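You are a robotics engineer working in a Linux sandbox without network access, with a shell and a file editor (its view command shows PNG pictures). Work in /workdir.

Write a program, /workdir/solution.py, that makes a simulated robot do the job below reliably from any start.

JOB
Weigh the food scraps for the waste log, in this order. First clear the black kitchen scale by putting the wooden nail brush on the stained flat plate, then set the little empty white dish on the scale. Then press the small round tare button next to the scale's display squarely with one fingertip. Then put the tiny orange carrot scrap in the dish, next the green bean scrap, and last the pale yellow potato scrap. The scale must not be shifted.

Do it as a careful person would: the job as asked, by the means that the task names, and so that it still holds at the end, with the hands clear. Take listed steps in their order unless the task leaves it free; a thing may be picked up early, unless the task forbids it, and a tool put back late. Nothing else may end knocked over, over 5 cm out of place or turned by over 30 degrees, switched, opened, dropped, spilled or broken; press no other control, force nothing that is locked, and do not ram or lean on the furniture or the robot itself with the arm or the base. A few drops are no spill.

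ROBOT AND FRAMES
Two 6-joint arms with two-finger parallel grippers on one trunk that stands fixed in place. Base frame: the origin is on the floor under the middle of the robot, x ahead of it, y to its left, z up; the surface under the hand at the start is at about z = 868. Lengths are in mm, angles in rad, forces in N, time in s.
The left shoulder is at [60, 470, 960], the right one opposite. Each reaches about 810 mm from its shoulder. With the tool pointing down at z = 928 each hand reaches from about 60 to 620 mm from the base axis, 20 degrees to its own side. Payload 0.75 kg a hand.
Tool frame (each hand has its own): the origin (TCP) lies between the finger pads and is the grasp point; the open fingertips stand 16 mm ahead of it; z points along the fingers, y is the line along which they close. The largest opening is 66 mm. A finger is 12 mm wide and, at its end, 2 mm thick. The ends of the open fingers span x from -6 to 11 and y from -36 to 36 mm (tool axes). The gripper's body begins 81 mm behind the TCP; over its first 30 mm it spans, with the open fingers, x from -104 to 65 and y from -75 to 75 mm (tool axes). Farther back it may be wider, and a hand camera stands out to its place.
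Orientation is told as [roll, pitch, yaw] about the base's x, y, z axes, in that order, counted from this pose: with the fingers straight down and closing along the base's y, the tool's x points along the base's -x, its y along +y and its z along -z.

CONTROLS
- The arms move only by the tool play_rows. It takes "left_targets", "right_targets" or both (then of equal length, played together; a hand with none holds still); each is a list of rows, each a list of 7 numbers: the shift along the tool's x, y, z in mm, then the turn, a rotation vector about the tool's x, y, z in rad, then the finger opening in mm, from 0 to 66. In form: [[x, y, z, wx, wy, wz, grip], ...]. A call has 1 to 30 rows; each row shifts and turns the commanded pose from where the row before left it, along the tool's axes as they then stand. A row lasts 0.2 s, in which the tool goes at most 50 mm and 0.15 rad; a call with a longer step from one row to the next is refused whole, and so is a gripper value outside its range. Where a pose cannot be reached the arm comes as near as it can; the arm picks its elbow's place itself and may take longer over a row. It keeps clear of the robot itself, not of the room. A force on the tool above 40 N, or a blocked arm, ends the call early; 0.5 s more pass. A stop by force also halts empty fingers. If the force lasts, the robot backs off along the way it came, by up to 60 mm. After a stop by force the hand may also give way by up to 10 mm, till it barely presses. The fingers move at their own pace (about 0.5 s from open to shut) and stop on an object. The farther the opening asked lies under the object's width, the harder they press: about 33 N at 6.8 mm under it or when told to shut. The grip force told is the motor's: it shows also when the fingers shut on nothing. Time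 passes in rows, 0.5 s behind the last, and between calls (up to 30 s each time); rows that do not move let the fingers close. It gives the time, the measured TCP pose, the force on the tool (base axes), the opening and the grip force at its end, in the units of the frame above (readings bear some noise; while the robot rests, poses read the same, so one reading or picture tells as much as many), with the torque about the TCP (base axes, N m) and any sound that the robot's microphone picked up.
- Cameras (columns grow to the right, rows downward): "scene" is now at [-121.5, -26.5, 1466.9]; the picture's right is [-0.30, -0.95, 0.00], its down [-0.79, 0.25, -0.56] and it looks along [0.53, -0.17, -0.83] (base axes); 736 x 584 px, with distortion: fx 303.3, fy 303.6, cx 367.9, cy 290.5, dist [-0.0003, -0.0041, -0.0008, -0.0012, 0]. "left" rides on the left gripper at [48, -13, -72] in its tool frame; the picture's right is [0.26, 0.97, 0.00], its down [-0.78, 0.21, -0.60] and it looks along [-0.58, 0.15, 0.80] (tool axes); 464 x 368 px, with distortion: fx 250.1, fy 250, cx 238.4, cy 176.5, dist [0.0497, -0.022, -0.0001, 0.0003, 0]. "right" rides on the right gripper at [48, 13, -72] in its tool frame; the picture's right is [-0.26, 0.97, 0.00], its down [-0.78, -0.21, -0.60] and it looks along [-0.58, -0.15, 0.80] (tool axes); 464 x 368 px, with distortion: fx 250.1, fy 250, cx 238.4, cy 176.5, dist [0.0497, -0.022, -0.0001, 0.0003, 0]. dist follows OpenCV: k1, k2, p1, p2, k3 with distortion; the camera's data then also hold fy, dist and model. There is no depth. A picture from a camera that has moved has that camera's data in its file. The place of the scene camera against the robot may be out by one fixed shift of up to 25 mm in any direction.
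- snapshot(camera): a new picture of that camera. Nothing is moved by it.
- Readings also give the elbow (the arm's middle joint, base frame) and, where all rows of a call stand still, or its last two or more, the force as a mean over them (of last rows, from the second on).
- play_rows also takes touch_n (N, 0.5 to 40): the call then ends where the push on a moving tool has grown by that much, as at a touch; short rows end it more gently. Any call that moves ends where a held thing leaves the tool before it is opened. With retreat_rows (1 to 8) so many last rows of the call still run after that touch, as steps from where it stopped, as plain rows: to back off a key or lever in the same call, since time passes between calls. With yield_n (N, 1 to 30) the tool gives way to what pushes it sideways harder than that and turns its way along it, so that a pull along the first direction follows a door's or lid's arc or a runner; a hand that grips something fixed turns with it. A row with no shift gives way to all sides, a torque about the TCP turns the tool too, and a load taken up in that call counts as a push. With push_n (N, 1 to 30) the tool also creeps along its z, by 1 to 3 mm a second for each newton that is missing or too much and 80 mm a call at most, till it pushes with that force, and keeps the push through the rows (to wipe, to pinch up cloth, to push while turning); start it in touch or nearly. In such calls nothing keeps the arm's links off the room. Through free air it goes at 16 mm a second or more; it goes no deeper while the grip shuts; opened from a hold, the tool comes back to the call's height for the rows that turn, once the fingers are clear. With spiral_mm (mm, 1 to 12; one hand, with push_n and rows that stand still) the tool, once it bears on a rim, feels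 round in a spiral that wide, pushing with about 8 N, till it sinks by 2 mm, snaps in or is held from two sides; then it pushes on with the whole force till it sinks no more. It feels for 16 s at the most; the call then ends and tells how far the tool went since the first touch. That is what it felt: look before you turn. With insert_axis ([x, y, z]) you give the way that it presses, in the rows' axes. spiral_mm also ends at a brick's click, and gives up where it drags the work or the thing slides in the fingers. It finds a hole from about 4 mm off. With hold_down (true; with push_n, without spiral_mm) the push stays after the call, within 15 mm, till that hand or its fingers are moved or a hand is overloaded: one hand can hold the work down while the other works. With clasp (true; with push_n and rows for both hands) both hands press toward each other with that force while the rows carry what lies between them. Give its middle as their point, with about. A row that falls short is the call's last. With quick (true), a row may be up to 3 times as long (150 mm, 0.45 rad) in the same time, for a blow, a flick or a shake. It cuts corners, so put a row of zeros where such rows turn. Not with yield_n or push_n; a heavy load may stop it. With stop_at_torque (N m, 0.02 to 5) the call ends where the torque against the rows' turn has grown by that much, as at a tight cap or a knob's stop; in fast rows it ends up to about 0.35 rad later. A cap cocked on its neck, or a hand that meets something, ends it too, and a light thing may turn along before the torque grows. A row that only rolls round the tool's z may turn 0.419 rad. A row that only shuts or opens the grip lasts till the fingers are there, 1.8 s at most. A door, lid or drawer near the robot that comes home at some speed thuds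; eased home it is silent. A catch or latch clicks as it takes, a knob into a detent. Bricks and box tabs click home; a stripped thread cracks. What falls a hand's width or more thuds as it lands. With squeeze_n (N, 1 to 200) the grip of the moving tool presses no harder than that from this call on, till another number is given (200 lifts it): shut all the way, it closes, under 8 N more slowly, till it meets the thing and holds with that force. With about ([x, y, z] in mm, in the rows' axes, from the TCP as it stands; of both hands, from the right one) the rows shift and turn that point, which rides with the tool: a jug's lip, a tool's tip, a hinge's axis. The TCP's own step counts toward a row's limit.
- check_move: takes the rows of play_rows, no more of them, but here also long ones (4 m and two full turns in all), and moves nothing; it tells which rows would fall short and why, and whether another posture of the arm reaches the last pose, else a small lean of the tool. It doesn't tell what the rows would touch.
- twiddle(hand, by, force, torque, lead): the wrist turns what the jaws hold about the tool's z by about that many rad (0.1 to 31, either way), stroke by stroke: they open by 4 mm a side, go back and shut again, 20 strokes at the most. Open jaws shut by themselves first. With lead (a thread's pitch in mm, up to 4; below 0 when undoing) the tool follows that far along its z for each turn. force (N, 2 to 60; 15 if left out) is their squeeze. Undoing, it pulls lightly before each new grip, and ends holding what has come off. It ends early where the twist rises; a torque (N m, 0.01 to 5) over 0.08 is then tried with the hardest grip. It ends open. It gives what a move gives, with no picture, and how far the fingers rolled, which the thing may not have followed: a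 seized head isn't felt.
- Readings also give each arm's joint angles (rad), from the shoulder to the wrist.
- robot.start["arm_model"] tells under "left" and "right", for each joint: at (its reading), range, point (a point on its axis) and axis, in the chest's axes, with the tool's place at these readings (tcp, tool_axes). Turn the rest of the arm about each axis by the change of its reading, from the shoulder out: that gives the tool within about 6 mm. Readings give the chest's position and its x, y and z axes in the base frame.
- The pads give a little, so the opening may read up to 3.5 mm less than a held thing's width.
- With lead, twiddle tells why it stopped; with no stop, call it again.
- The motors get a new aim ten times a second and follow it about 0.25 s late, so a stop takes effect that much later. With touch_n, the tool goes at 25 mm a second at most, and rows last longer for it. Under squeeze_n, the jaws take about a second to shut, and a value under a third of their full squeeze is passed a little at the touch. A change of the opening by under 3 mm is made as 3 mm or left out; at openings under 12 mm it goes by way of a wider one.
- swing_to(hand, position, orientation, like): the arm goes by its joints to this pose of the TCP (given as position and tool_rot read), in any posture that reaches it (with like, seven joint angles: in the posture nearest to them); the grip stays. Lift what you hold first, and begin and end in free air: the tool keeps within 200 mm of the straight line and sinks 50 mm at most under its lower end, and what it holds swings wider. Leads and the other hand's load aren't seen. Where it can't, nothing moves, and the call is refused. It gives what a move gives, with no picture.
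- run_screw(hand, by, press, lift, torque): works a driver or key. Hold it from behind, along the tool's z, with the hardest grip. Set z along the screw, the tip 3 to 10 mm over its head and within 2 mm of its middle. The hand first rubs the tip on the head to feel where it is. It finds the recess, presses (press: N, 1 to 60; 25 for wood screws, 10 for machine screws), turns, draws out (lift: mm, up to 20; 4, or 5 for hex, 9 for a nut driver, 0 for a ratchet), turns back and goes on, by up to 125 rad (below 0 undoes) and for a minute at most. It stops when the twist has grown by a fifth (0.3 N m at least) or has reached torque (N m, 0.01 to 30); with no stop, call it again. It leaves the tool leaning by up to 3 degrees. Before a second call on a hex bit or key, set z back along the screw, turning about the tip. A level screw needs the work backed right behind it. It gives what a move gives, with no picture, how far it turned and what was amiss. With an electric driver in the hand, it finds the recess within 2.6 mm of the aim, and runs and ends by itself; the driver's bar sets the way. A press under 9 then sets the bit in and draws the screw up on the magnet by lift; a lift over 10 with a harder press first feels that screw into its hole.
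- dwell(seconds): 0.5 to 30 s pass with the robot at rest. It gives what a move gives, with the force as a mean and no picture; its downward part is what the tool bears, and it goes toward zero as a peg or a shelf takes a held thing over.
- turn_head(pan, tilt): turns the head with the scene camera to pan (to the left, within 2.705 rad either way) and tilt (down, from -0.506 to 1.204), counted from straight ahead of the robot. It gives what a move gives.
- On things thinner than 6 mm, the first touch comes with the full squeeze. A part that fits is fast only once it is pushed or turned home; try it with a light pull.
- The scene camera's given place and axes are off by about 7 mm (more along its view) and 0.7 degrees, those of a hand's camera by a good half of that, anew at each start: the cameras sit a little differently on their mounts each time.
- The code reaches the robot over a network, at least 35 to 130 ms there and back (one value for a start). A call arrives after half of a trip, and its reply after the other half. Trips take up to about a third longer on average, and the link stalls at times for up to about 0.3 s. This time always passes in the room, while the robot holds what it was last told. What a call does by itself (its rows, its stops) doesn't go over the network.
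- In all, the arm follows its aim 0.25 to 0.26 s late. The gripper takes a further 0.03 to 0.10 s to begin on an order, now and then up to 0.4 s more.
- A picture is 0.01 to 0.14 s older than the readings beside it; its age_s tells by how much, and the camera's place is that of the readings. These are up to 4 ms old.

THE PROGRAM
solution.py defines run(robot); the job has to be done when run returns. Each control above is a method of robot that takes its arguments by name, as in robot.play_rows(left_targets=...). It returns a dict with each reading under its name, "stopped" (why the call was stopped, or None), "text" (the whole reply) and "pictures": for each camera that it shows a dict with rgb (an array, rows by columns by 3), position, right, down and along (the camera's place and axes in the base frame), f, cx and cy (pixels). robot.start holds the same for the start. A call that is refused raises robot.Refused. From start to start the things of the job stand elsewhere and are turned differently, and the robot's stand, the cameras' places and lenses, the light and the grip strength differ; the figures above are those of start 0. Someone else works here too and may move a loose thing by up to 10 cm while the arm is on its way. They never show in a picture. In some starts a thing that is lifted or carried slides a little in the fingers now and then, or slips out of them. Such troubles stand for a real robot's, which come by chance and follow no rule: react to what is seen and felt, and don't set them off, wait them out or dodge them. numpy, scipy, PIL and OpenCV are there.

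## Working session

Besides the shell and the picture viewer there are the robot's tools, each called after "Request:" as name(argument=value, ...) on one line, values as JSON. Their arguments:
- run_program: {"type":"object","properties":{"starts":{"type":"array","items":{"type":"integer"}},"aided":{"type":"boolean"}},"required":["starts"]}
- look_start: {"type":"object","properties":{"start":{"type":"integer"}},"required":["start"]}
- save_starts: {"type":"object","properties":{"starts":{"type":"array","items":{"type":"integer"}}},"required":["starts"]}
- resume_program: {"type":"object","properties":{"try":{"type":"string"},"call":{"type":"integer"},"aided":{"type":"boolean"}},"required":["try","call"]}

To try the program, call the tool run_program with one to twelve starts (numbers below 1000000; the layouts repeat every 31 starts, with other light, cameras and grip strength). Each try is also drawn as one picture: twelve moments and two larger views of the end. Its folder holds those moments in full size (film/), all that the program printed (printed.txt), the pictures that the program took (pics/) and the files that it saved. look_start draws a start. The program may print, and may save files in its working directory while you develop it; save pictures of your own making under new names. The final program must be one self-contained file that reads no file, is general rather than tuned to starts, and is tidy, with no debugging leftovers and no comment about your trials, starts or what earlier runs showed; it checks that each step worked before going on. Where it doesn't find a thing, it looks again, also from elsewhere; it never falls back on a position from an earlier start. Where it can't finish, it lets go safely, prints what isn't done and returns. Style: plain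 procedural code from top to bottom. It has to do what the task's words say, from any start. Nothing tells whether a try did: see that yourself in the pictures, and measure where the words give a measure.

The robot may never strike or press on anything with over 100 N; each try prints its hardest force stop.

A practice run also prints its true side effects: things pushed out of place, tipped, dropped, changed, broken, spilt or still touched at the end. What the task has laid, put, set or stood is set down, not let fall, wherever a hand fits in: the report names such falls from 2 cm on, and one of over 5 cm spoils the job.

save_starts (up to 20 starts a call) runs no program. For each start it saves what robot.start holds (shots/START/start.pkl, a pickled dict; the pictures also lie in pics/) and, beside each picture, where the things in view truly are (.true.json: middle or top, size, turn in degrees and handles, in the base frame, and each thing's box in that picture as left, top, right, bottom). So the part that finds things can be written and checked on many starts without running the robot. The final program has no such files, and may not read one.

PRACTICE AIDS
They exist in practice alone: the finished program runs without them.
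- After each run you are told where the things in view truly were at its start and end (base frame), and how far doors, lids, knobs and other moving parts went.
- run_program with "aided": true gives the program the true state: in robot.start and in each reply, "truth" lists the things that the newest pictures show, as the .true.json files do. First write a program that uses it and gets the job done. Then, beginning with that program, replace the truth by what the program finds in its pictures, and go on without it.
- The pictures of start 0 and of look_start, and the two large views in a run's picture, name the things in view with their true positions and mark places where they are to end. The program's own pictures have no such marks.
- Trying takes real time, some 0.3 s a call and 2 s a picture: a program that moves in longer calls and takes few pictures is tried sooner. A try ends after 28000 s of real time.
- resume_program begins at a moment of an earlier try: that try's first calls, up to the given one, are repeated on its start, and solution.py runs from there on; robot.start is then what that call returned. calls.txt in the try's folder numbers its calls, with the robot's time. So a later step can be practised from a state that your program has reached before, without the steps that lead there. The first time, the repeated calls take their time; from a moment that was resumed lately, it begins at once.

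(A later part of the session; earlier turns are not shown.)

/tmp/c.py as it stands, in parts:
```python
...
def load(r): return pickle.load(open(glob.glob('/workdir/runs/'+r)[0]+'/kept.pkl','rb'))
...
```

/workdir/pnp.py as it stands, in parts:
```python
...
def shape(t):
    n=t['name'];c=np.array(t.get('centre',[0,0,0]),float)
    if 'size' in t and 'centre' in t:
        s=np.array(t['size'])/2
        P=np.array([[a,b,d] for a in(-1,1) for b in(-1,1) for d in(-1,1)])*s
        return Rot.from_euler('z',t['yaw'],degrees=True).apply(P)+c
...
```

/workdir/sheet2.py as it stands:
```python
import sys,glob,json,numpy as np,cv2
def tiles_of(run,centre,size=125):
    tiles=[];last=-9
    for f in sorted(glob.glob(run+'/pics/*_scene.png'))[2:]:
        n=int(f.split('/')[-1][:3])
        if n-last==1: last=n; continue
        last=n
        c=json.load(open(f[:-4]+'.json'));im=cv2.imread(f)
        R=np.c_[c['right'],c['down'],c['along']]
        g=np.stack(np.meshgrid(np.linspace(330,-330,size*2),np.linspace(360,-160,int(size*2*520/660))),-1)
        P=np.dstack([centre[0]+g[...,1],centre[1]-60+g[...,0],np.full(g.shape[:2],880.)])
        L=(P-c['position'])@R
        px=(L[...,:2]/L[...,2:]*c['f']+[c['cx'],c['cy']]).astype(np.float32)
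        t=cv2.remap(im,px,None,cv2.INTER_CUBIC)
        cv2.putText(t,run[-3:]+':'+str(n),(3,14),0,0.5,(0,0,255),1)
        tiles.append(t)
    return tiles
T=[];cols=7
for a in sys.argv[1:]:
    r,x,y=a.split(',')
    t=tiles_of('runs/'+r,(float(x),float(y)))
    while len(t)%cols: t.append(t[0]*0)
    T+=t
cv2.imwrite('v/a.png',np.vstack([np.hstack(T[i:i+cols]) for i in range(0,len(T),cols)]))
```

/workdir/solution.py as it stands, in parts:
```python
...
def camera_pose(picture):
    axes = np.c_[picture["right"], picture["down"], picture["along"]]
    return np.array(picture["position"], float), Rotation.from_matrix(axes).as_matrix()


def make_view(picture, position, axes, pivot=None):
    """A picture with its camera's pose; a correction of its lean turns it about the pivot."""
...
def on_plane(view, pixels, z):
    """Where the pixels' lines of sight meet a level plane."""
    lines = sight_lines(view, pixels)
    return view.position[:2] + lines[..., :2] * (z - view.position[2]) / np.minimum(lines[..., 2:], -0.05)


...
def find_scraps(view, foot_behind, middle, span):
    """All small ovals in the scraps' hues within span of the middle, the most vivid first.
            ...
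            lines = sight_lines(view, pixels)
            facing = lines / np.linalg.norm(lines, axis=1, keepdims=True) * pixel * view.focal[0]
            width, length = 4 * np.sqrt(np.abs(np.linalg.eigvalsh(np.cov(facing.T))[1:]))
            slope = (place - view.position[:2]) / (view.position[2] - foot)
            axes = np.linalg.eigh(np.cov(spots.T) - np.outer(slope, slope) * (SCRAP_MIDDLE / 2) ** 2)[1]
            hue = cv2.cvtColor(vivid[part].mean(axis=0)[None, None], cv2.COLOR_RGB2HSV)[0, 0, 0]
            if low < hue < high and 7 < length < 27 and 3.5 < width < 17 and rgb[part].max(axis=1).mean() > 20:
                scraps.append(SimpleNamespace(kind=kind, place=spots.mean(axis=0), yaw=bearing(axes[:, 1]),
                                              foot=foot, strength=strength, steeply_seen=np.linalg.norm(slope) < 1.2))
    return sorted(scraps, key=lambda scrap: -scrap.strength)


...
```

Request:
run_program(starts=[124,125,126,127,128,129,130,147,211,320,455,789], aided=false)

```text
start 124: the program ran to its end; ended at 420 s after 299 calls; force stops 0; side effects: none; picture: runs/032_start124/film.png
truly, at the start (base frame, mm): nail brush middle [342.0, -137.0, 903.0], turned -86.0 degrees; used plate middle [640.0, -128.0, 878.0], turned 53.0 degrees; tablet dish middle [407.0, 52.0, 883.0], turned -166.0 degrees; kitchen scale pan top [342.0, -137.0, 886.0], turned -86.0 degrees; kitchen scale tare button middle [242.0, -199.0, 887.0], slid to -0.0 (shut 0.0, open 2.0); carrot scrap middle [324.0, -388.0, 871.0], turned 53.0 degrees; bean scrap middle [388.0, -303.0, 871.0], turned 76.0 degrees; potato scrap middle [405.0, -484.0, 871.0], turned 180.0 degrees; kitchen scale middle [324.0, -138.0, 877.0], turned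 -86.0 degrees; dial middle [290.0, -454.0, 916.0], turned to 0.0 degrees (shut 0.0, open 355.0); kitchen timer middle [290.0, -454.0, 885.0], turned -90.0 degrees
truly, at the end (base frame, mm): nail brush middle [639.0, -135.0, 891.0], turned -149.0 degrees; used plate middle [640.0, -128.0, 878.0], turned 53.0 degrees; tablet dish middle [337.0, -123.0, 901.0], turned -179.0 degrees; kitchen scale pan top [342.0, -137.0, 886.0], turned -86.0 degrees; kitchen scale tare button middle [243.0, -199.0, 887.0], slid to -0.0 (shut 0.0, open 2.0); potato scrap middle [330.0, -130.0, 897.0], turned -120.0 degrees; kitchen scale middle [324.0, -138.0, 877.0], turned -86.0 degrees; dial middle [290.0, -454.0, 916.0], turned to 0.0 degrees (shut 0.0, open 355.0); kitchen timer middle [290.0, -454.0, 885.0], turned -90.0 degrees
truly, parts that move: kitchen scale tare button slides from 0 (shut) to 2 (open) mm: -0 at the start, -0 to 2 on the way, -0 at the end; dial turns from 0 (shut) to 355 (open) degrees: 0 at the start, 0 to 0 on the way, 0 at the end; top bench drawer unit drawer slides from 0 (shut) to 475 (open) mm: 0 at the start, 0 to 0 on the way, 0 at the end; second bench drawer unit drawer slides from 0 (shut) to 475 (open) mm: 0 at the start, 0 to 0 on the way, 0 at the end; red stop button slides from 0 (shut) to 4 (open) mm: -0 at the start, -0 to -0 on the way, -0 at the end; green wash button slides from 0 (shut) to 4 (open) mm: -0 at the start, -0 to -0 on the way, -0 at the end; left bench cupboard door turns from 0 (shut) to 108 (open) degrees: 0 at the start, 0 to 0 on the way, 0 at the end; right bench cupboard door turns from 0 (shut) to 108 (open) degrees: 0 at the start, 0 to 0 on the way, 0 at the end
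Done: the brush is on the plate, the scale is tared and the three scraps are in the dish.

start 125: the program ran to its end; ended at 396 s after 252 calls; force stops 0; side effects: none; picture: runs/032_start125/film.png
truly, at the start (base frame, mm): nail brush middle [371.0, -10.0, 903.0], turned -76.0 degrees; used plate middle [600.0, -25.0, 878.0], turned -90.0 degrees; tablet dish middle [412.0, 202.0, 883.0], turned -105.0 degrees; kitchen scale pan top [371.0, -10.0, 886.0], turned -76.0 degrees; kitchen scale tare button middle [284.0, -88.0, 887.0], slid to -0.0 (shut 0.0, open 2.0); carrot scrap middle [515.0, -175.0, 871.0], turned 65.0 degrees; bean scrap middle [327.0, -230.0, 871.0], turned 87.0 degrees; potato scrap middle [479.0, -245.0, 871.0], turned -125.0 degrees; kitchen scale middle [354.0, -14.0, 877.0], turned -76.0 degrees; dial middle [340.0, -305.0, 916.0], turned to 0.0 degrees (shut 0.0, open 355.0); kitchen timer middle [340.0, -305.0, 885.0], turned -90.0 degrees; top bench drawer unit drawer middle [518.0, 100.0, 744.0], slid to 0.0 (shut 0.0, open 475.0)
truly, at the end (base frame, mm): nail brush middle [594.0, -18.0, 891.0], turned -141.0 degrees; used plate middle [600.0, -25.0, 878.0], turned -90.0 degrees; tablet dish middle [364.0, -13.0, 901.0], turned -135.0 degrees; kitchen scale pan top [372.0, -10.0, 886.0], turned -76.0 degrees; kitchen scale tare button middle [284.0, -88.0, 887.0], slid to -0.0 (shut 0.0, open 2.0); carrot scrap middle [366.0, 4.0, 897.0], turned 43.0 degrees; bean scrap middle [386.0, -13.0, 897.0], turned 51.0 degrees; potato scrap middle [356.0, -28.0, 897.0], turned -130.0 degrees; kitchen scale middle [354.0, -14.0, 877.0], turned -76.0 degrees; dial middle [340.0, -305.0, 916.0],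 turned to 0.0 degrees (shut 0.0, open 355.0); kitchen timer middle [340.0, -305.0, 885.0], turned -90.0 degrees
truly, parts that move: kitchen scale tare button slides from 0 (shut) to 2 (open) mm: -0 at the start, -0 to 2 on the way, -0 at the end; dial turns from 0 (shut) to 355 (open) degrees: 0 at the start, 0 to 0 on the way, 0 at the end; top bench drawer unit drawer slides from 0 (shut) to 475 (open) mm: 0 at the start, 0 to 0 on the way, 0 at the end; second bench drawer unit drawer slides from 0 (shut) to 475 (open) mm: 0 at the start, 0 to 0 on the way, 0 at the end; red stop button slides from 0 (shut) to 4 (open) mm: -0 at the start, -0 to -0 on the way, -0 at the end; green wash button slides from 0 (shut) to 4 (open) mm: -0 at the start, -0 to -0 on the way, -0 at the end; belt switch turns from 0 (shut) to 50 (open) degrees: 0 at the start, 0 to 0 on the way, 0 at the end; left bench cupboard door turns from 0 (shut) to 108 (open) degrees: 0 at the start, 0 to 0 on the way, 0 at the end
Done: the brush is on the plate, the scale is tared and the three scraps are in the dish.

start 126: the program ran to its end; ended at 377 s after 260 calls; force stops 0; side effects: none; picture: runs/032_start126/film.png
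truly, at the start (base frame, mm): nail brush middle [379.0, -49.0, 903.0], turned -101.0 degrees; used plate middle [645.0, -64.0, 878.0], turned -177.0 degrees; tablet dish middle [408.0, 195.0, 883.0], turned -35.0 degrees; kitchen scale pan top [379.0, -49.0, 886.0], turned -101.0 degrees; kitchen scale tare button middle [266.0, -82.0, 887.0], slid to -0.0 (shut 0.0, open 2.0); carrot scrap middle [393.0, -317.0, 871.0], turned -114.0 degrees; bean scrap middle [291.0, -293.0, 871.0], turned 118.0 degrees; potato scrap middle [448.0, -238.0, 871.0], turned -76.0 degrees; kitchen scale middle [361.0, -45.0, 877.0], turned -101.0 degrees; dial middle [290.0, -371.0, 916.0], turned to 0.0 degrees (shut 0.0, open 355.0); kitchen timer middle [290.0, -371.0, 885.0], turned -90.0 degrees; top bench drawer unit drawer middle [468.0, 150.0, 744.0], slid to 0.0 (shut 0.0, open 475.0)
truly, at the end (base frame, mm): nail brush middle [634.0, -66.0, 891.0], turned -145.0 degrees; used plate middle [645.0, -64.0, 878.0], turned -177.0 degrees; tablet dish middle [387.0, -47.0, 901.0], turned -50.0 degrees; kitchen scale pan top [379.0, -49.0, 886.0], turned -101.0 degrees; kitchen scale tare button middle [266.0, -82.0, 887.0], slid to -0.0 (shut 0.0, open 2.0); carrot scrap middle [386.0, -31.0, 897.0], turned -125.0 degrees; bean scrap middle [409.0, -45.0, 897.0], turned -131.0 degrees; kitchen scale middle [361.0, -45.0, 877.0], turned -101.0 degrees; dial middle [290.0, -371.0, 916.0], turned to 0.0 degrees (shut 0.0, open 355.0); kitchen timer middle [290.0, -371.0, 885.0], turned -90.0 degrees
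truly, parts that move: kitchen scale tare button slides from 0 (shut) to 2 (open) mm: -0 at the start, -0 to 2 on the way, -0 at the end; dial turns from 0 (shut) to 355 (open) degrees: 0 at the start, 0 to 0 on the way, 0 at the end; top bench drawer unit drawer slides from 0 (shut) to 475 (open) mm: 0 at the start, 0 to 0 on the way, 0 at the end; second bench drawer unit drawer slides from 0 (shut) to 475 (open) mm: 0 at the start, 0 to 0 on the way, 0 at the end; red stop button slides from 0 (shut) to 4 (open) mm: -0 at the start, -0 to -0 on the way, -0 at the end; green wash button slides from 0 (shut) to 4 (open) mm: -0 at the start, -0 to -0 on the way, -0 at the end; belt switch turns from 0 (shut) to 50 (open) degrees: 0 at the start, 0 to 0 on the way, 0 at the end; left bench cupboard door turns from 0 (shut) to 108 (open) degrees: 0 at the start, 0 to 0 on the way, 0 at the end
Done: the brush is on the plate, the scale is tared and the three scraps are in the dish.

start 127: the program ran to its end; ended at 427 s after 309 calls; force stops 0; side effects: none; picture: runs/032_start127/film.png
truly, at the start (base frame, mm): nail brush middle [348.0, 39.0, 903.0], turned -90.0 degrees; used plate middle [647.0, 54.0, 878.0], turned 19.0 degrees; tablet dish middle [346.0, 227.0, 883.0], turned 107.0 degrees; kitchen scale pan top [348.0, 39.0, 886.0], turned -90.0 degrees; kitchen scale tare button middle [244.0, -16.0, 887.0], slid to -0.0 (shut 0.0, open 2.0); carrot scrap middle [402.0, -182.0, 871.0], turned -167.0 degrees; bean scrap middle [315.0, -96.0, 871.0], turned -33.0 degrees; potato scrap middle [378.0, -250.0, 871.0], turned 54.0 degrees; kitchen scale middle [330.0, 39.0, 877.0], turned -90.0 degrees; dial middle [290.0,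 -241.0, 916.0], turned to 0.0 degrees (shut 0.0, open 355.0); kitchen timer middle [290.0, -241.0, 885.0], turned -90.0 degrees; top bench drawer unit drawer middle [468.0, 300.0, 744.0], slid to 0.0 (shut 0.0, open 475.0)
truly, at the end (base frame, mm): nail brush middle [646.0, 69.0, 891.0], turned -35.0 degrees; used plate middle [647.0, 54.0, 878.0], turned 19.0 degrees; tablet dish middle [347.0, 52.0, 901.0], turned 92.0 degrees; kitchen scale pan top [348.0, 39.0, 886.0], turned -90.0 degrees; kitchen scale tare button middle [244.0, -16.0, 887.0], slid to -0.0 (shut 0.0, open 2.0); carrot scrap middle [369.0, 61.0, 897.0], turned -119.0 degrees; bean scrap middle [346.0, 42.0, 897.0], turned 53.0 degrees; potato scrap middle [346.0, 74.0, 897.0], turned 153.0 degrees; kitchen scale middle [330.0, 39.0, 877.0], turned -90.0 degrees; dial middle [290.0, -241.0, 916.0], turned to 0.0 degrees (shut 0.0, open 355.0); kitchen timer middle [290.0, -241.0, 885.0], turned -90.0 degrees
truly, parts that move: kitchen scale tare button slides from 0 (shut) to 2 (open) mm: -0 at the start, -0 to 2 on the way, -0 at the end; dial turns from 0 (shut) to 355 (open) degrees: 0 at the start, 0 to 0 on the way, 0 at the end; top bench drawer unit drawer slides from 0 (shut) to 475 (open) mm: 0 at the start, 0 to 0 on the way, 0 at the end; second bench drawer unit drawer slides from 0 (shut) to 475 (open) mm: 0 at the start, 0 to 0 on the way, 0 at the end; red stop button slides from 0 (shut) to 4 (open) mm: -0 at the start, -0 to -0 on the way, -0 at the end; green wash button slides from 0 (shut) to 4 (open) mm: -0 at the start, -0 to -0 on the way, -0 at the end; left bench cupboard door turns from 0 (shut) to 108 (open) degrees: 0 at the start, 0 to 0 on the way, 0 at the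 end; right bench cupboard door turns from 0 (shut) to 108 (open) degrees: 0 at the start, 0 to 0 on the way, 0 at the end
Done: the brush is on the plate, the scale is tared and the three scraps are in the dish.

start 128: the program ran to its end; ended at 418 s after 260 calls; force stops 0; side effects: none; picture: runs/032_start128/film.png
truly, at the start (base frame, mm): nail brush middle [333.0, 38.0, 903.0], turned -101.0 degrees; used plate middle [602.0, 72.0, 878.0], turned 139.0 degrees; tablet dish middle [360.0, 312.0, 883.0], turned 14.0 degrees; kitchen scale pan top [333.0, 38.0, 886.0], turned -101.0 degrees; kitchen scale tare button middle [220.0, 3.0, 887.0], slid to -0.0 (shut 0.0, open 2.0); carrot scrap middle [358.0, -147.0, 871.0], turned 170.0 degrees; bean scrap middle [447.0, -152.0, 871.0], turned 176.0 degrees; potato scrap middle [353.0, -202.0, 871.0], turned -94.0 degrees; kitchen scale middle [315.0, 41.0, 877.0], turned -101.0 degrees; dial middle [290.0, -240.0, 916.0], turned to 0.0 degrees (shut 0.0, open 355.0); kitchen timer middle [290.0, -240.0, 885.0], turned -90.0 degrees; top bench drawer unit drawer middle [468.0, 200.0, 744.0], slid to 0.0 (shut 0.0, open 475.0)
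truly, at the end (base frame, mm): nail brush middle [613.0, 78.0, 891.0], turned -35.0 degrees; used plate middle [602.0, 72.0, 878.0], turned 139.0 degrees; tablet dish middle [338.0, 45.0, 901.0], turned -12.0 degrees; kitchen scale pan top [333.0, 38.0, 886.0], turned -101.0 degrees; kitchen scale tare button middle [220.0, 3.0, 887.0], slid to -0.0 (shut 0.0, open 2.0); carrot scrap middle [358.0, 52.0, 897.0], turned -114.0 degrees; bean scrap middle [334.0, 36.0, 897.0], turned -117.0 degrees; potato scrap middle [333.0, 64.0, 897.0], turned -117.0 degrees; kitchen scale middle [315.0, 41.0, 877.0], turned -101.0 degrees; dial middle [290.0, -240.0, 916.0], turned to 0.0 degrees (shut 0.0, open 355.0); kitchen timer middle [290.0, -240.0, 885.0], turned -90.0 degrees
truly, parts that move: kitchen scale tare button slides from 0 (shut) to 2 (open) mm: -0 at the start, -0 to 2 on the way, -0 at the end; dial turns from 0 (shut) to 355 (open) degrees: 0 at the start, 0 to 0 on the way, 0 at the end; top bench drawer unit drawer slides from 0 (shut) to 475 (open) mm: 0 at the start, 0 to 0 on the way, 0 at the end; second bench drawer unit drawer slides from 0 (shut) to 475 (open) mm: 0 at the start, 0 to 0 on the way, 0 at the end; red stop button slides from 0 (shut) to 4 (open) mm: -0 at the start, -0 to -0 on the way, -0 at the end; green wash button slides from 0 (shut) to 4 (open) mm: -0 at the start, -0 to -0 on the way, -0 at the end; belt switch turns from 0 (shut) to 50 (open) degrees: 0 at the start, 0 to 0 on the way, 0 at the end; main switch turns from 0 (shut) to 90 (open) degrees: 0 at the start, 0 to 0 on the way, 0 at the end
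Done: the brush is on the plate, the scale is tared and the three scraps are in the dish.

start 129: the program ran to its end; ended at 394 s after 247 calls; force stops 0; side effects: none; picture: runs/032_start129/film.png
truly, at the start (base frame, mm): nail brush middle [330.0, 20.0, 903.0], turned -84.0 degrees; used plate middle [583.0, 60.0, 878.0], turned 94.0 degrees; tablet dish middle [395.0, 315.0, 883.0], turned 175.0 degrees; kitchen scale pan top [330.0, 20.0, 886.0], turned -84.0 degrees; kitchen scale tare button middle [233.0, -46.0, 887.0], slid to -0.0 (shut 0.0, open 2.0); carrot scrap middle [340.0, -126.0, 871.0], turned -26.0 degrees; bean scrap middle [364.0, -207.0, 871.0], turned -109.0 degrees; potato scrap middle [394.0, -225.0, 871.0], turned -65.0 degrees; kitchen scale middle [312.0, 18.0, 877.0], turned -84.0 degrees; dial middle [290.0, -233.0, 916.0], turned to 0.0 degrees (shut 0.0, open 355.0); kitchen timer middle [290.0, -233.0, 885.0], turned -90.0 degrees; top bench drawer unit drawer middle [468.0, 200.0, 744.0], slid to 0.0 (shut 0.0, open 475.0)
truly, at the end (base frame, mm): nail brush middle [587.0, 61.0, 891.0], turned -38.0 degrees; used plate middle [583.0, 60.0, 878.0], turned 94.0 degrees; tablet dish middle [342.0, 19.0, 901.0], turned 151.0 degrees; kitchen scale pan top [330.0, 20.0, 886.0], turned -84.0 degrees; kitchen scale tare button middle [233.0, -46.0, 887.0], slid to -0.0 (shut 0.0, open 2.0); carrot scrap middle [362.0, 29.0, 897.0], turned 66.0 degrees; bean scrap middle [336.0, 9.0, 897.0], turned -28.0 degrees; potato scrap middle [337.0, 39.0, 897.0], turned -112.0 degrees; kitchen scale middle [312.0, 18.0, 877.0], turned -84.0 degrees; dial middle [290.0, -233.0, 916.0], turned to 0.0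 degrees (shut 0.0, open 355.0); kitchen timer middle [290.0, -233.0, 885.0], turned -90.0 degrees
truly, parts that move: kitchen scale tare button slides from 0 (shut) to 2 (open) mm: -0 at the start, -0 to 2 on the way, -0 at the end; dial turns from 0 (shut) to 355 (open) degrees: 0 at the start, 0 to 0 on the way, 0 at the end; top bench drawer unit drawer slides from 0 (shut) to 475 (open) mm: 0 at the start, 0 to 0 on the way, 0 at the end; second bench drawer unit drawer slides from 0 (shut) to 475 (open) mm: 0 at the start, 0 to 0 on the way, 0 at the end; red stop button slides from 0 (shut) to 4 (open) mm: -0 at the start, -0 to -0 on the way, -0 at the end; green wash button slides from 0 (shut) to 4 (open) mm: -0 at the start, -0 to -0 on the way, -0 at the end; belt switch turns from 0 (shut) to 50 (open) degrees: 0 at the start, 0 to 0 on the way, 0 at the end; left bench cupboard door turns from 0 (shut) to 108 (open) degrees: 0 at the start, 0 to 0 on the way, 0 at the end
Done: the brush is on the plate, the scale is tared and the three scraps are in the dish.

start 130: the program ran to its end; ended at 385 s after 251 calls; force stops 0; side effects: none; picture: runs/032_start130/film.png
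truly, at the start (base frame, mm): nail brush middle [312.0, 66.0, 903.0], turned -103.0 degrees; used plate middle [581.0, 73.0, 878.0], turned 92.0 degrees; tablet dish middle [311.0, 296.0, 883.0], turned -17.0 degrees; kitchen scale pan top [312.0, 66.0, 886.0], turned -103.0 degrees; kitchen scale tare button middle [198.0, 35.0, 887.0], slid to -0.0 (shut 0.0, open 2.0); carrot scrap middle [343.0, -73.0, 871.0], turned -178.0 degrees; bean scrap middle [441.0, -193.0, 871.0], turned 105.0 degrees; potato scrap middle [392.0, -133.0, 871.0], turned -114.0 degrees; kitchen scale middle [294.0, 70.0, 877.0], turned -103.0 degrees; dial middle [290.0, -209.0, 916.0], turned to 0.0 degrees (shut 0.0, open 355.0); kitchen timer middle [290.0, -209.0, 885.0], turned -90.0 degrees; top bench drawer unit drawer middle [468.0, 200.0, 744.0], slid to 0.0 (shut 0.0, open 475.0)
truly, at the end (base frame, mm): nail brush middle [587.0, 82.0, 891.0], turned -36.0 degrees; used plate middle [581.0, 73.0, 878.0], turned 92.0 degrees; tablet dish middle [321.0, 73.0, 901.0], turned -27.0 degrees; kitchen scale pan top [312.0, 66.0, 886.0], turned -103.0 degrees; kitchen scale tare button middle [198.0, 35.0, 887.0], slid to -0.0 (shut 0.0, open 2.0); carrot scrap middle [337.0, 80.0, 897.0], turned -113.0 degrees; bean scrap middle [322.0, 64.0, 897.0], turned 73.0 degrees; potato scrap middle [316.0, 94.0, 897.0], turned -115.0 degrees; kitchen scale middle [294.0, 70.0, 877.0], turned -103.0 degrees; dial middle [290.0, -209.0, 916.0], turned to 0.0 degrees (shut 0.0, open 355.0); kitchen timer middle [290.0, -209.0, 885.0], turned -90.0 degrees
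truly, parts that move: kitchen scale tare button slides from 0 (shut) to 2 (open) mm: -0 at the start, -0 to 2 on the way, -0 at the end; dial turns from 0 (shut) to 355 (open) degrees: 0 at the start, 0 to 0 on the way, 0 at the end; top bench drawer unit drawer slides from 0 (shut) to 475 (open) mm: 0 at the start, 0 to 0 on the way, 0 at the end; second bench drawer unit drawer slides from 0 (shut) to 475 (open) mm: 0 at the start, 0 to 0 on the way, 0 at the end; red stop button slides from 0 (shut) to 4 (open) mm: -0 at the start, -0 to -0 on the way, -0 at the end; green wash button slides from 0 (shut) to 4 (open) mm: -0 at the start, -0 to -0 on the way, -0 at the end; belt switch turns from 0 (shut) to 50 (open) degrees: 0 at the start, 0 to 0 on the way, 0 at the end; left bench cupboard door turns from 0 (shut) to 108 (open) degrees: 0 at the start, 0 to 0 on the way, 0 at the end
Done: the brush is on the plate, the scale is tared and the three scraps are in the dish.

start 147: the program ran to its end; ended at 658 s after 355 calls; force stops 0; side effects: none; picture: runs/032_start147/film.png
truly, at the start (base frame, mm): nail brush middle [315.0, -99.0, 903.0], turned -86.0 degrees; used plate middle [583.0, -85.0, 878.0], turned 177.0 degrees; tablet dish middle [416.0, 121.0, 883.0], turned -158.0 degrees; kitchen scale pan top [315.0, -99.0, 886.0], turned -86.0 degrees; kitchen scale tare button middle [215.0, -161.0, 887.0], slid to -0.0 (shut 0.0, open 2.0); carrot scrap middle [371.0, -311.0, 871.0], turned 129.0 degrees; bean scrap middle [413.0, -293.0, 871.0], turned -28.0 degrees; potato scrap middle [443.0, -405.0, 871.0], turned -124.0 degrees; kitchen scale middle [297.0, -100.0, 877.0], turned -86.0 degrees; dial middle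 [290.0, -385.0, 916.0], turned to 0.0 degrees (shut 0.0, open 355.0); kitchen timer middle [290.0, -385.0, 885.0], turned -90.0 degrees; top bench drawer unit drawer middle [468.0, 150.0, 744.0], slid to 0.0 (shut 0.0, open 475.0)
truly, at the end (base frame, mm): nail brush middle [580.0, -83.0, 891.0], turned -144.0 degrees; used plate middle [583.0, -85.0, 878.0], turned 177.0 degrees; tablet dish middle [312.0, -92.0, 901.0], turned -174.0 degrees; kitchen scale pan top [315.0, -99.0, 886.0], turned -86.0 degrees; kitchen scale tare button middle [215.0, -161.0, 887.0], slid to -0.0 (shut 0.0, open 2.0); carrot scrap middle [309.0, -79.0, 897.0], turned 62.0 degrees; bean scrap middle [328.0, -91.0, 897.0], turned 50.0 degrees; potato scrap middle [443.0, -405.0, 871.0], turned -124.0 degrees; kitchen scale middle [297.0, -100.0, 877.0], turned -86.0 degrees; dial middle [290.0, -385.0, 916.0], turned to 0.0 degrees (shut 0.0, open 355.0); kitchen timer middle [290.0, -385.0, 885.0], turned -90.0 degrees
truly, parts that move: kitchen scale tare button slides from 0 (shut) to 2 (open) mm: -0 at the start, -0 to 2 on the way, -0 at the end; dial turns from 0 (shut) to 355 (open) degrees: 0 at the start, 0 to 0 on the way, 0 at the end; top bench drawer unit drawer slides from 0 (shut) to 475 (open) mm: 0 at the start, 0 to 0 on the way, 0 at the end; second bench drawer unit drawer slides from 0 (shut) to 475 (open) mm: 0 at the start, 0 to 0 on the way, 0 at the end; red stop button slides from 0 (shut) to 4 (open) mm: -0 at the start, -0 to -0 on the way, -0 at the end; green wash button slides from 0 (shut) to 4 (open) mm: -0 at the start, -0 to -0 on the way, -0 at the end; belt switch turns from 0 (shut) to 50 (open) degrees: 0 at the start, 0 to 0 on the way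, 0 at the end; main switch turns from 0 (shut) to 90 (open) degrees: 0 at the start, 0 to 0 on the way, 0 at the end
Done: the brush is on the plate, the scale is tared and the three scraps are in the dish.

start 211: the program ran to its end; ended at 530 s after 341 calls; force stops 0; side effects: none; picture: runs/032_start211/film.png
truly, at the start (base frame, mm): nail brush middle [395.0, -25.0, 903.0], turned -90.0 degrees; used plate middle [649.0, 67.0, 878.0], turned 67.0 degrees; tablet dish middle [400.0, 282.0, 883.0], turned 113.0 degrees; kitchen scale pan top [395.0, -25.0, 886.0], turned -90.0 degrees; kitchen scale tare button middle [291.0, -80.0, 887.0], slid to -0.0 (shut 0.0, open 2.0); carrot scrap middle [455.0, -277.0, 871.0], turned -160.0 degrees; bean scrap middle [427.0, -239.0, 871.0], turned -39.0 degrees; potato scrap middle [484.0, -200.0, 871.0], turned 79.0 degrees; kitchen scale middle [377.0, -25.0, 877.0], turned -90.0 degrees; dial middle [340.0, -294.0, 916.0], turned to 0.0 degrees (shut 0.0, open 355.0); kitchen timer middle [340.0, -294.0, 885.0], turned -90.0 degrees; top bench drawer unit drawer middle [518.0, 250.0, 744.0], slid to 0.0 (shut 0.0, open 475.0)
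truly, at the end (base frame, mm): nail brush middle [621.0, -21.0, 891.0], turned -138.0 degrees; used plate middle [643.0, -12.0, 878.0], turned 65.0 degrees; tablet dish middle [396.0, -27.0, 901.0], turned 85.0 degrees; kitchen scale pan top [395.0, -25.0, 886.0], turned -90.0 degrees; kitchen scale tare button middle [291.0, -80.0, 887.0], slid to -0.0 (shut 0.0, open 2.0); carrot scrap middle [391.0, -11.0, 897.0], turned -119.0 degrees; potato scrap middle [385.0, -42.0, 897.0], turned 52.0 degrees; kitchen scale middle [377.0, -25.0, 877.0], turned -90.0 degrees; dial middle [340.0, -294.0, 916.0], turned to 0.0 degrees (shut 0.0, open 355.0); kitchen timer middle [340.0, -294.0, 885.0], turned -90.0 degrees
truly, parts that move: kitchen scale tare button slides from 0 (shut) to 2 (open) mm: -0 at the start, -0 to 2 on the way, -0 at the end; dial turns from 0 (shut) to 355 (open) degrees: 0 at the start, 0 to 0 on the way, 0 at the end; top bench drawer unit drawer slides from 0 (shut) to 475 (open) mm: 0 at the start, 0 to 0 on the way, 0 at the end; second bench drawer unit drawer slides from 0 (shut) to 475 (open) mm: 0 at the start, 0 to 0 on the way, 0 at the end; left bench cupboard door turns from 0 (shut) to 108 (open) degrees: 0 at the start, 0 to 0 on the way, 0 at the end
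Done: the brush is on the plate, the scale is tared and the three scraps are in the dish.

start 320: the program ran to its end; ended at 441 s after 304 calls; force stops 0; side effects: potato scrap was let fall 4 cm into its place; picture: runs/032_start320/film.png
truly, at the start (base frame, mm): nail brush middle [348.0, 22.0, 903.0], turned -90.0 degrees; used plate middle [605.0, 40.0, 878.0], turned 102.0 degrees; tablet dish middle [381.0, 270.0, 883.0], turned 102.0 degrees; kitchen scale pan top [348.0, 22.0, 886.0], turned -90.0 degrees; kitchen scale tare button middle [244.0, -33.0, 887.0], slid to -0.0 (shut 0.0, open 2.0); carrot scrap middle [446.0, -156.0, 871.0], turned -57.0 degrees; bean scrap middle [299.0, -170.0, 871.0], turned 119.0 degrees; kitchen scale middle [330.0, 22.0, 877.0], turned -90.0 degrees; dial middle [290.0, -258.0, 916.0], turned to 0.0 degrees (shut 0.0, open 355.0); kitchen timer middle [290.0, -258.0, 885.0], turned -90.0 degrees; top bench drawer unit drawer middle [468.0, 150.0, 744.0], slid to 0.0 (shut 0.0, open 475.0)
truly, at the end (base frame, mm): nail brush middle [604.0, 41.0, 891.0], turned -38.0 degrees; used plate middle [605.0, 40.0, 878.0], turned 102.0 degrees; tablet dish middle [346.0, 21.0, 901.0], turned 73.0 degrees; kitchen scale pan top [348.0, 22.0, 886.0], turned -90.0 degrees; kitchen scale tare button middle [244.0, -33.0, 887.0], slid to -0.0 (shut 0.0, open 2.0); carrot scrap middle [365.0, 30.0, 897.0], turned -120.0 degrees; bean scrap middle [343.0, 14.0, 897.0], turned 64.0 degrees; potato scrap middle [315.0, 46.0, 897.0], turned -112.0 degrees; kitchen scale middle [330.0, 22.0, 877.0], turned -90.0 degrees; dial middle [290.0, -258.0, 916.0], turned to 0.0 degrees (shut 0.0, open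 355.0); kitchen timer middle [290.0, -258.0, 885.0], turned -90.0 degrees
truly, parts that move: kitchen scale tare button slides from 0 (shut) to 2 (open) mm: -0 at the start, -0 to 2 on the way, -0 at the end; dial turns from 0 (shut) to 355 (open) degrees: 0 at the start, 0 to 0 on the way, 0 at the end; top bench drawer unit drawer slides from 0 (shut) to 475 (open) mm: 0 at the start, 0 to 0 on the way, 0 at the end; second bench drawer unit drawer slides from 0 (shut) to 475 (open) mm: 0 at the start, 0 to 0 on the way, 0 at the end; red stop button slides from 0 (shut) to 4 (open) mm: -0 at the start, -0 to -0 on the way, -0 at the end; green wash button slides from 0 (shut) to 4 (open) mm: -0 at the start, -0 to -0 on the way, -0 at the end; belt switch turns from 0 (shut) to 50 (open) degrees: 0 at the start, 0 to 0 on the way, 0 at the end; main switch turns from 0 (shut) to 90 (open) degrees: 0 at the start, 0 to 0 on the way, 0 at the end
Done: the brush is on the plate, the scale is tared and the three scraps are in the dish.

start 455: the program ran to its end; ended at 380 s after 262 calls; force stops 0; side effects: none; picture: runs/032_start455/film.png
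truly, at the start (base frame, mm): nail brush middle [348.0, 29.0, 903.0], turned -90.0 degrees; used plate middle [630.0, 119.0, 878.0], turned -15.0 degrees; tablet dish middle [359.0, 296.0, 883.0], turned 67.0 degrees; kitchen scale pan top [348.0, 29.0, 886.0], turned -90.0 degrees; kitchen scale tare button middle [244.0, -26.0, 887.0], slid to -0.0 (shut 0.0, open 2.0); carrot scrap middle [233.0, -227.0, 871.0], turned -177.0 degrees; potato scrap middle [386.0, -88.0, 871.0], turned 11.0 degrees; kitchen scale middle [330.0, 29.0, 877.0], turned -90.0 degrees; dial middle [290.0, -251.0, 916.0], turned to 0.0 degrees (shut 0.0, open 355.0); kitchen timer middle [290.0, -251.0, 885.0], turned -90.0 degrees; top bench drawer unit drawer middle [468.0, 300.0, 744.0], slid to 0.0 (shut 0.0, open 475.0)
truly, at the end (base frame, mm): nail brush middle [623.0, 127.0, 891.0], turned -32.0 degrees; used plate middle [630.0, 119.0, 878.0], turned -15.0 degrees; tablet dish middle [341.0, 34.0, 901.0], turned 43.0 degrees; kitchen scale pan top [348.0, 29.0, 886.0], turned -90.0 degrees; kitchen scale tare button middle [244.0, -26.0, 887.0], slid to -0.0 (shut 0.0, open 2.0); carrot scrap middle [358.0, 41.0, 897.0], turned -121.0 degrees; bean scrap middle [338.0, 28.0, 897.0], turned 154.0 degrees; potato scrap middle [338.0, 59.0, 897.0], turned 59.0 degrees; kitchen scale middle [330.0, 29.0, 877.0], turned -90.0 degrees; dial middle [290.0, -251.0, 916.0], turned to 0.0 degrees (shut 0.0, open 355.0); kitchen timer middle [290.0, -251.0, 885.0], turned -90.0 degrees
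truly, parts that move: kitchen scale tare button slides from 0 (shut) to 2 (open) mm: -0 at the start, -0 to 2 on the way, -0 at the end; dial turns from 0 (shut) to 355 (open) degrees: 0 at the start, 0 to 0 on the way, 0 at the end; top bench drawer unit drawer slides from 0 (shut) to 475 (open) mm: 0 at the start, 0 to 0 on the way, 0 at the end; second bench drawer unit drawer slides from 0 (shut) to 475 (open) mm: 0 at the start, 0 to 0 on the way, 0 at the end; red stop button slides from 0 (shut) to 4 (open) mm: -0 at the start, -0 to -0 on the way, -0 at the end; green wash button slides from 0 (shut) to 4 (open) mm: -0 at the start, -0 to -0 on the way, -0 at the end; belt switch turns from 0 (shut) to 50 (open) degrees: 0 at the start, 0 to 0 on the way, 0 at the end; left bench cupboard door turns from 0 (shut) to 108 (open) degrees: 0 at the start, 0 to 0 on the way, 0 at the end
Done: the brush is on the plate, the scale is tared and the three scraps are in the dish.

start 789: the program ran to its end; ended at 728 s after 522 calls; force stops 0; side effects: none; picture: runs/032_start789/film.png
truly, at the start (base frame, mm): nail brush middle [337.0, 56.0, 903.0], turned -86.0 degrees; used plate middle [550.0, 83.0, 878.0], turned -90.0 degrees; tablet dish middle [358.0, 293.0, 883.0], turned 27.0 degrees; kitchen scale pan top [337.0, 56.0, 886.0], turned -86.0 degrees; kitchen scale tare button middle [237.0, -6.0, 887.0], slid to -0.0 (shut 0.0, open 2.0); carrot scrap middle [209.0, -91.0, 871.0], turned 8.0 degrees; bean scrap middle [406.0, -188.0, 871.0], turned 133.0 degrees; potato scrap middle [345.0, -195.0, 871.0], turned 111.0 degrees; kitchen scale middle [319.0, 55.0, 877.0], turned -86.0 degrees; dial middle [290.0, -197.0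, 916.0], turned to 0.0 degrees (shut 0.0, open 355.0); kitchen timer middle [290.0, -197.0, 885.0], turned -90.0 degrees; top bench drawer unit drawer middle [468.0, 200.0, 744.0], slid to 0.0 (shut 0.0, open 475.0)
truly, at the end (base frame, mm): nail brush middle [552.0, 83.0, 891.0], turned -38.0 degrees; used plate middle [550.0, 83.0, 878.0], turned -90.0 degrees; tablet dish middle [333.0, 51.0, 901.0], turned -6.0 degrees; kitchen scale pan top [337.0, 56.0, 886.0], turned -86.0 degrees; kitchen scale tare button middle [237.0, -6.0, 887.0], slid to -0.0 (shut 0.0, open 2.0); carrot scrap middle [353.0, 59.0, 897.0], turned 59.0 degrees; bean scrap middle [326.0, 45.0, 897.0], turned 66.0 degrees; potato scrap middle [321.0, 86.0, 897.0], turned 68.0 degrees; kitchen scale middle [319.0, 55.0, 877.0], turned -86.0 degrees; dial middle [290.0, -197.0, 916.0], turned to 0.0 degrees (shut 0.0, open 355.0); kitchen timer middle [290.0, -197.0, 885.0], turned -90.0 degrees
truly, parts that move: kitchen scale tare button slides from 0 (shut) to 2 (open) mm: -0 at the start, -0 to 2 on the way, -0 at the end; dial turns from 0 (shut) to 355 (open) degrees: 0 at the start, 0 to 0 on the way, 0 at the end; top bench drawer unit drawer slides from 0 (shut) to 475 (open) mm: 0 at the start, 0 to 0 on the way, 0 at the end; second bench drawer unit drawer slides from 0 (shut) to 475 (open) mm: 0 at the start, 0 to 0 on the way, 0 at the end; red stop button slides from 0 (shut) to 4 (open) mm: -0 at the start, -0 to -0 on the way, -0 at the end; green wash button slides from 0 (shut) to 4 (open) mm: -0 at the start, -0 to -0 on the way, -0 at the end; belt switch turns from 0 (shut) to 50 (open) degrees: 0 at the start, 0 to 0 on the way, 0 at the end; left bench cupboard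 door turns from 0 (shut) to 108 (open) degrees: 0 at the start, 0 to 0 on the way, 0 at the end
Done: the brush is on the plate, the scale is tared and the three scraps are in the dish.
```

```bash
cd /workdir && cp solution.py final_v2.py; ls runs/032_start147/pics/*.png | sed 's/.*\/\([0-9]*_.\).*/\1/' | tr '\n' ' '; python3 sheet2.py 032_start147,297,-160 && python3 - <<'EOF'
import cv2,numpy as np,glob
im=cv2.imread('v/a.png');h=196
t=[im[i*h:(i+1)*h,j*250:(j+1)*250] for i in range(im.shape[0]//h) for j in range(7)]
t=[x for x in t if x.mean()>5][-8:]
for f in [f for f in sorted(glob.glob(f'runs/032_start147/pics/*.png')) if 'scene' not in f][-13:]:
    x=cv2.resize(cv2.imread(f),(250,196),interpolation=cv2.INTER_AREA);cv2.putText(x,f.split('/')[-1],(3,14),0,0.5,(0,0,255),1);t.append(x)
while len(t)%7:t.append(t[0]*0)
cv2.imwrite('v/a.png',np.vstack([np.hstack(t[i:i+7]) for i in range(0,len(t),7)]))
EOF
```

```text
000_l 000_r 000_s 005_s 008_l 010_l 014_r 017_r 019_s 021_r 024_r 026_s 028_r 031_r 033_r 037_l 040_l 042_l 046_r 049_r 052_r 054_r 061_s 084_s 086_r 088_r 091_s 093_r 095_r 098_s 100_r 102_r 105_r 109_l 112_l 115_l 153_s 156_l 160_r 163_r 169_l 176_r 183_l 189_r 191_r 209_r 213_s 215_r 217_s 219_r 221_s 223_r 225_r 228_r 230_r 235_s 238_r 240_s 242_r 244_r 248_r 250_r 266_r 270_r 287_r 289_s 291_r 293_s 295_r 297_s 299_r 302_r 304_r 319_r 324_r 344_r 346_s 348_r 350_s 352_r 354_s 355_s 357_r 359_s 361_r 364_r 368_r 371_s 373_r 376_r 380_r 383_r 385_s 387_r 389_s 390_s 392_r 
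```

View /workdir/v/a.png

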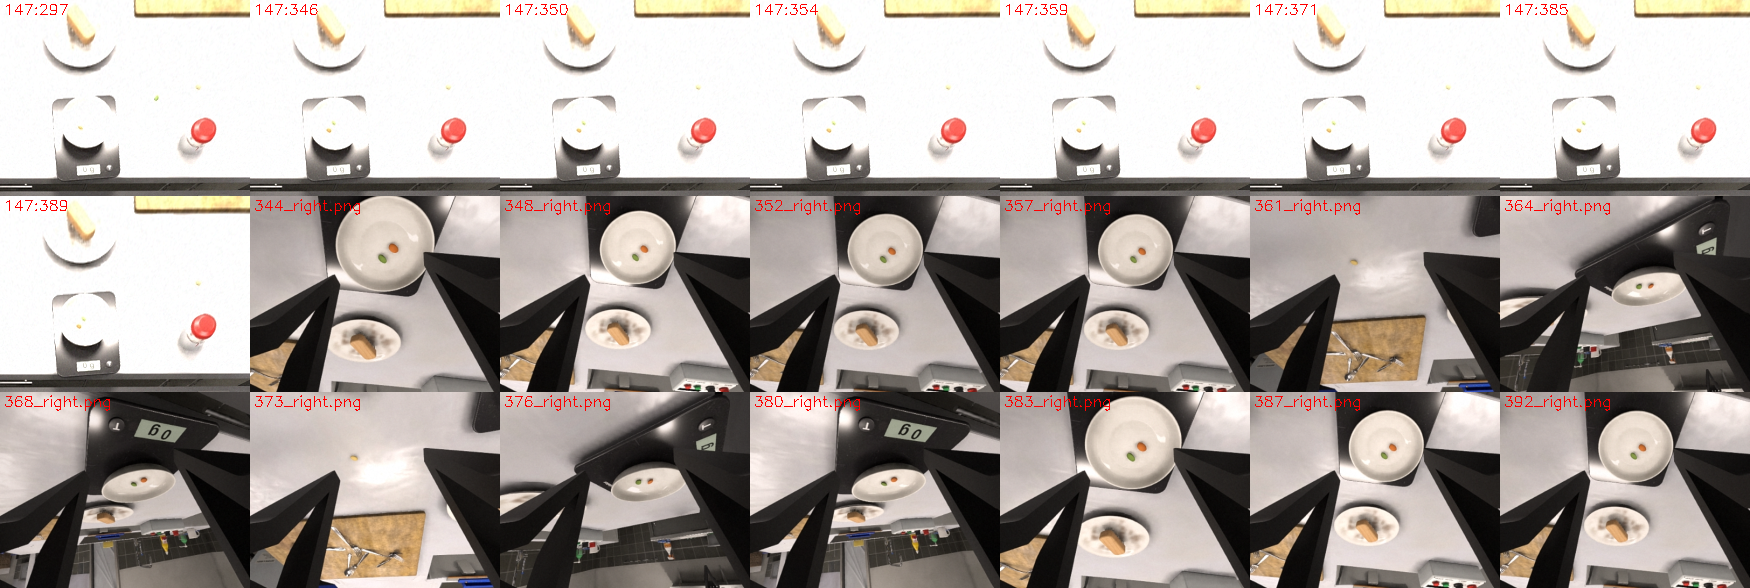

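```bash
cd /workdir && cat > /tmp/r2.py <<'EOF'
import sys,glob,json,numpy as np,cv2,re
src=open('/workdir/solution.py').read().replace("foot=foot, strength=strength,","foot=foot, hue=hue, strength=strength,")
exec(src)
def pic(f):
    c=json.load(open(f[:-4]+'.json'));c['rgb']=cv2.imread(f)[...,::-1];return c
for n in ('355','390'):
    p=pic(f'runs/032_start147/pics/{n}_scene.png');v=make_view(p,*camera_pose(p))
    print(n,[(s.kind,s.place.round().tolist(),round(float(s.hue)),round(float(s.strength),2)) for s in find_scraps(v,lambda px:885,np.array([370,-250]),np.array([130,220]))])
H={}
for run in sorted(glob.glob('runs/02[3-8]_start*')+glob.glob('runs/03*_start*')):
    fs=[f for f in sorted(glob.glob(run+'/pics/*.png')) if 'scene' not in f]
    if len(fs)<20: continue
    p=pic(fs[-1]);v=make_view(p,*camera_pose(p))
    S=find_scraps(v,lambda px:894,on_plane(v,[238,110],894),75)
    for s in S:H.setdefault(s.kind,[]).append(s.hue)
    if sorted(s.kind for s in S)!=['bean','carrot','potato']: print(run[5:],[s.kind for s in S],end='; ')
print()
for k,h in H.items():print(k,len(h),np.percentile(h,[0,5,50,95,100]).round(1))
EOF
python3 /tmp/r2.py; sed -n '/^def seen_in_dish/,/^def withdraw/p' src/e_rest.py
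```

```text
355 [('potato', [305.0, -97.0], 45, 0.36), ('bean', [324.0, -109.0], 80, 0.24)]
390 [('potato', [305.0, -97.0], 45, 0.37), ('bean', [324.0, -109.0], 78, 0.24)]
023_start10 ['bean']; 023_start19 []; 023_start22 ['potato']; 023_start9 ['carrot']; 025_start36 ['carrot']; 026_start14 ['potato']; 026_start27 ['bean', 'potato']; 026_start36 []; 027_start32 []; 032_start147 ['carrot', 'bean']; 
bean 82 [76.3 78.  79.6 80.8 81.3]
carrot 82 [23.8 24.5 25.1 26.3 27.9]
potato 82 [42.6 43.2 43.7 44.7 49.1]
def seen_in_dish(job, arm):
    """The kinds of scrap that the hand's camera shows in the dish."""
    view = look_from(arm, job.dish.place, 150, 28)
    scraps = [scrap for scrap in spot_scraps(job, view, job.dish.place, DISH_RADIUS) if in_dish(job, scrap)]
    log('in dish', [(s.kind, s.place - job.dish.place, round(float(s.hue)), round(float(s.strength), 2)) for s in scraps], 'true', [np.subtract(TRUE['now'][s.kind + ' scrap']['centre'], TRUE['now']['tablet dish']['centre'])[:2] for s in scraps if s.kind + ' scrap' in TRUE['now']])  #DBG
    return {scrap.kind for scrap in scraps}


def weigh_scrap(job, kind):
    scrap, failed = None, []
    for _ in range(12):
        set_dish(job)
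        scrap = search(job, lambda view: spot_scrap(job, view, kind), kind + " scrap", scrap and scrap.place)
        log('scraps', kind, err(kind + ' scrap', scrap.place), scrap.strength, np.degrees(scrap.yaw))  #DBG
        if in_dish(job, scrap):
            break
        if uncover(job, scrap):
            continue
        arm = plan_scrap(job, scrap, job.arms, [], failed).arm
        make_room(job, arm)
        nearby = scraps_around(job, arm, scrap.place)
        log('nearby', [(s.kind, err(s.kind + ' scrap', s.place), round(float(np.degrees(s.yaw)))) for s in nearby])  #DBG
        scrap = next((seen for seen in nearby if seen.kind == kind), scrap)
        plan = plan_scrap(job, scrap, [arm], [seen for seen in nearby if seen is not scrap], failed)
        log('scrap plan', plan.arm.hand, np.degrees([plan.pinch.yaw, scrap.yaw, plan.pinch.slant, plan.release.slant]), 'reach', plan.pinch.reach, plan.release.reach, 'room', plan.pinch.room, plan.release.room)  #DBG
        taken = take_scrap(job, plan, scrap)
        if taken:
            put_scrap(job, plan)
        failed = [] if taken else failed + [plan.pinch]
        set_jaws(arm, RELEASE_JAWS if taken else SCRAP_JAWS)
        rise(arm, TRAVEL_Z, 12.0)
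        if taken and kind in seen_in_dish(job, arm):
            break
    else:
        raise Trouble(f"the {kind} scrap does not get into the dish")
    centre_dish(job)


# ---------------------------------------------------------------- the whole job

def get_ready(job):
    for arm in job.arms:
        park(arm)
    map_scale(job)
    for arm in job.arms:
        calibrate_camera(job, arm)
        register(job, arm)
        park(arm)


def check_all(job):
    """Goes over the result once more and mends what no longer holds."""
    clear_scale(job)
    arm = nearest_arm(job, job.dish.place)
    make_room(job, arm)
    inside = seen_in_dish(job, arm)
    for kind in SCRAP_HUES:
        if kind not in inside:
            weigh_scrap(job, kind)


def withdraw(arm):
```

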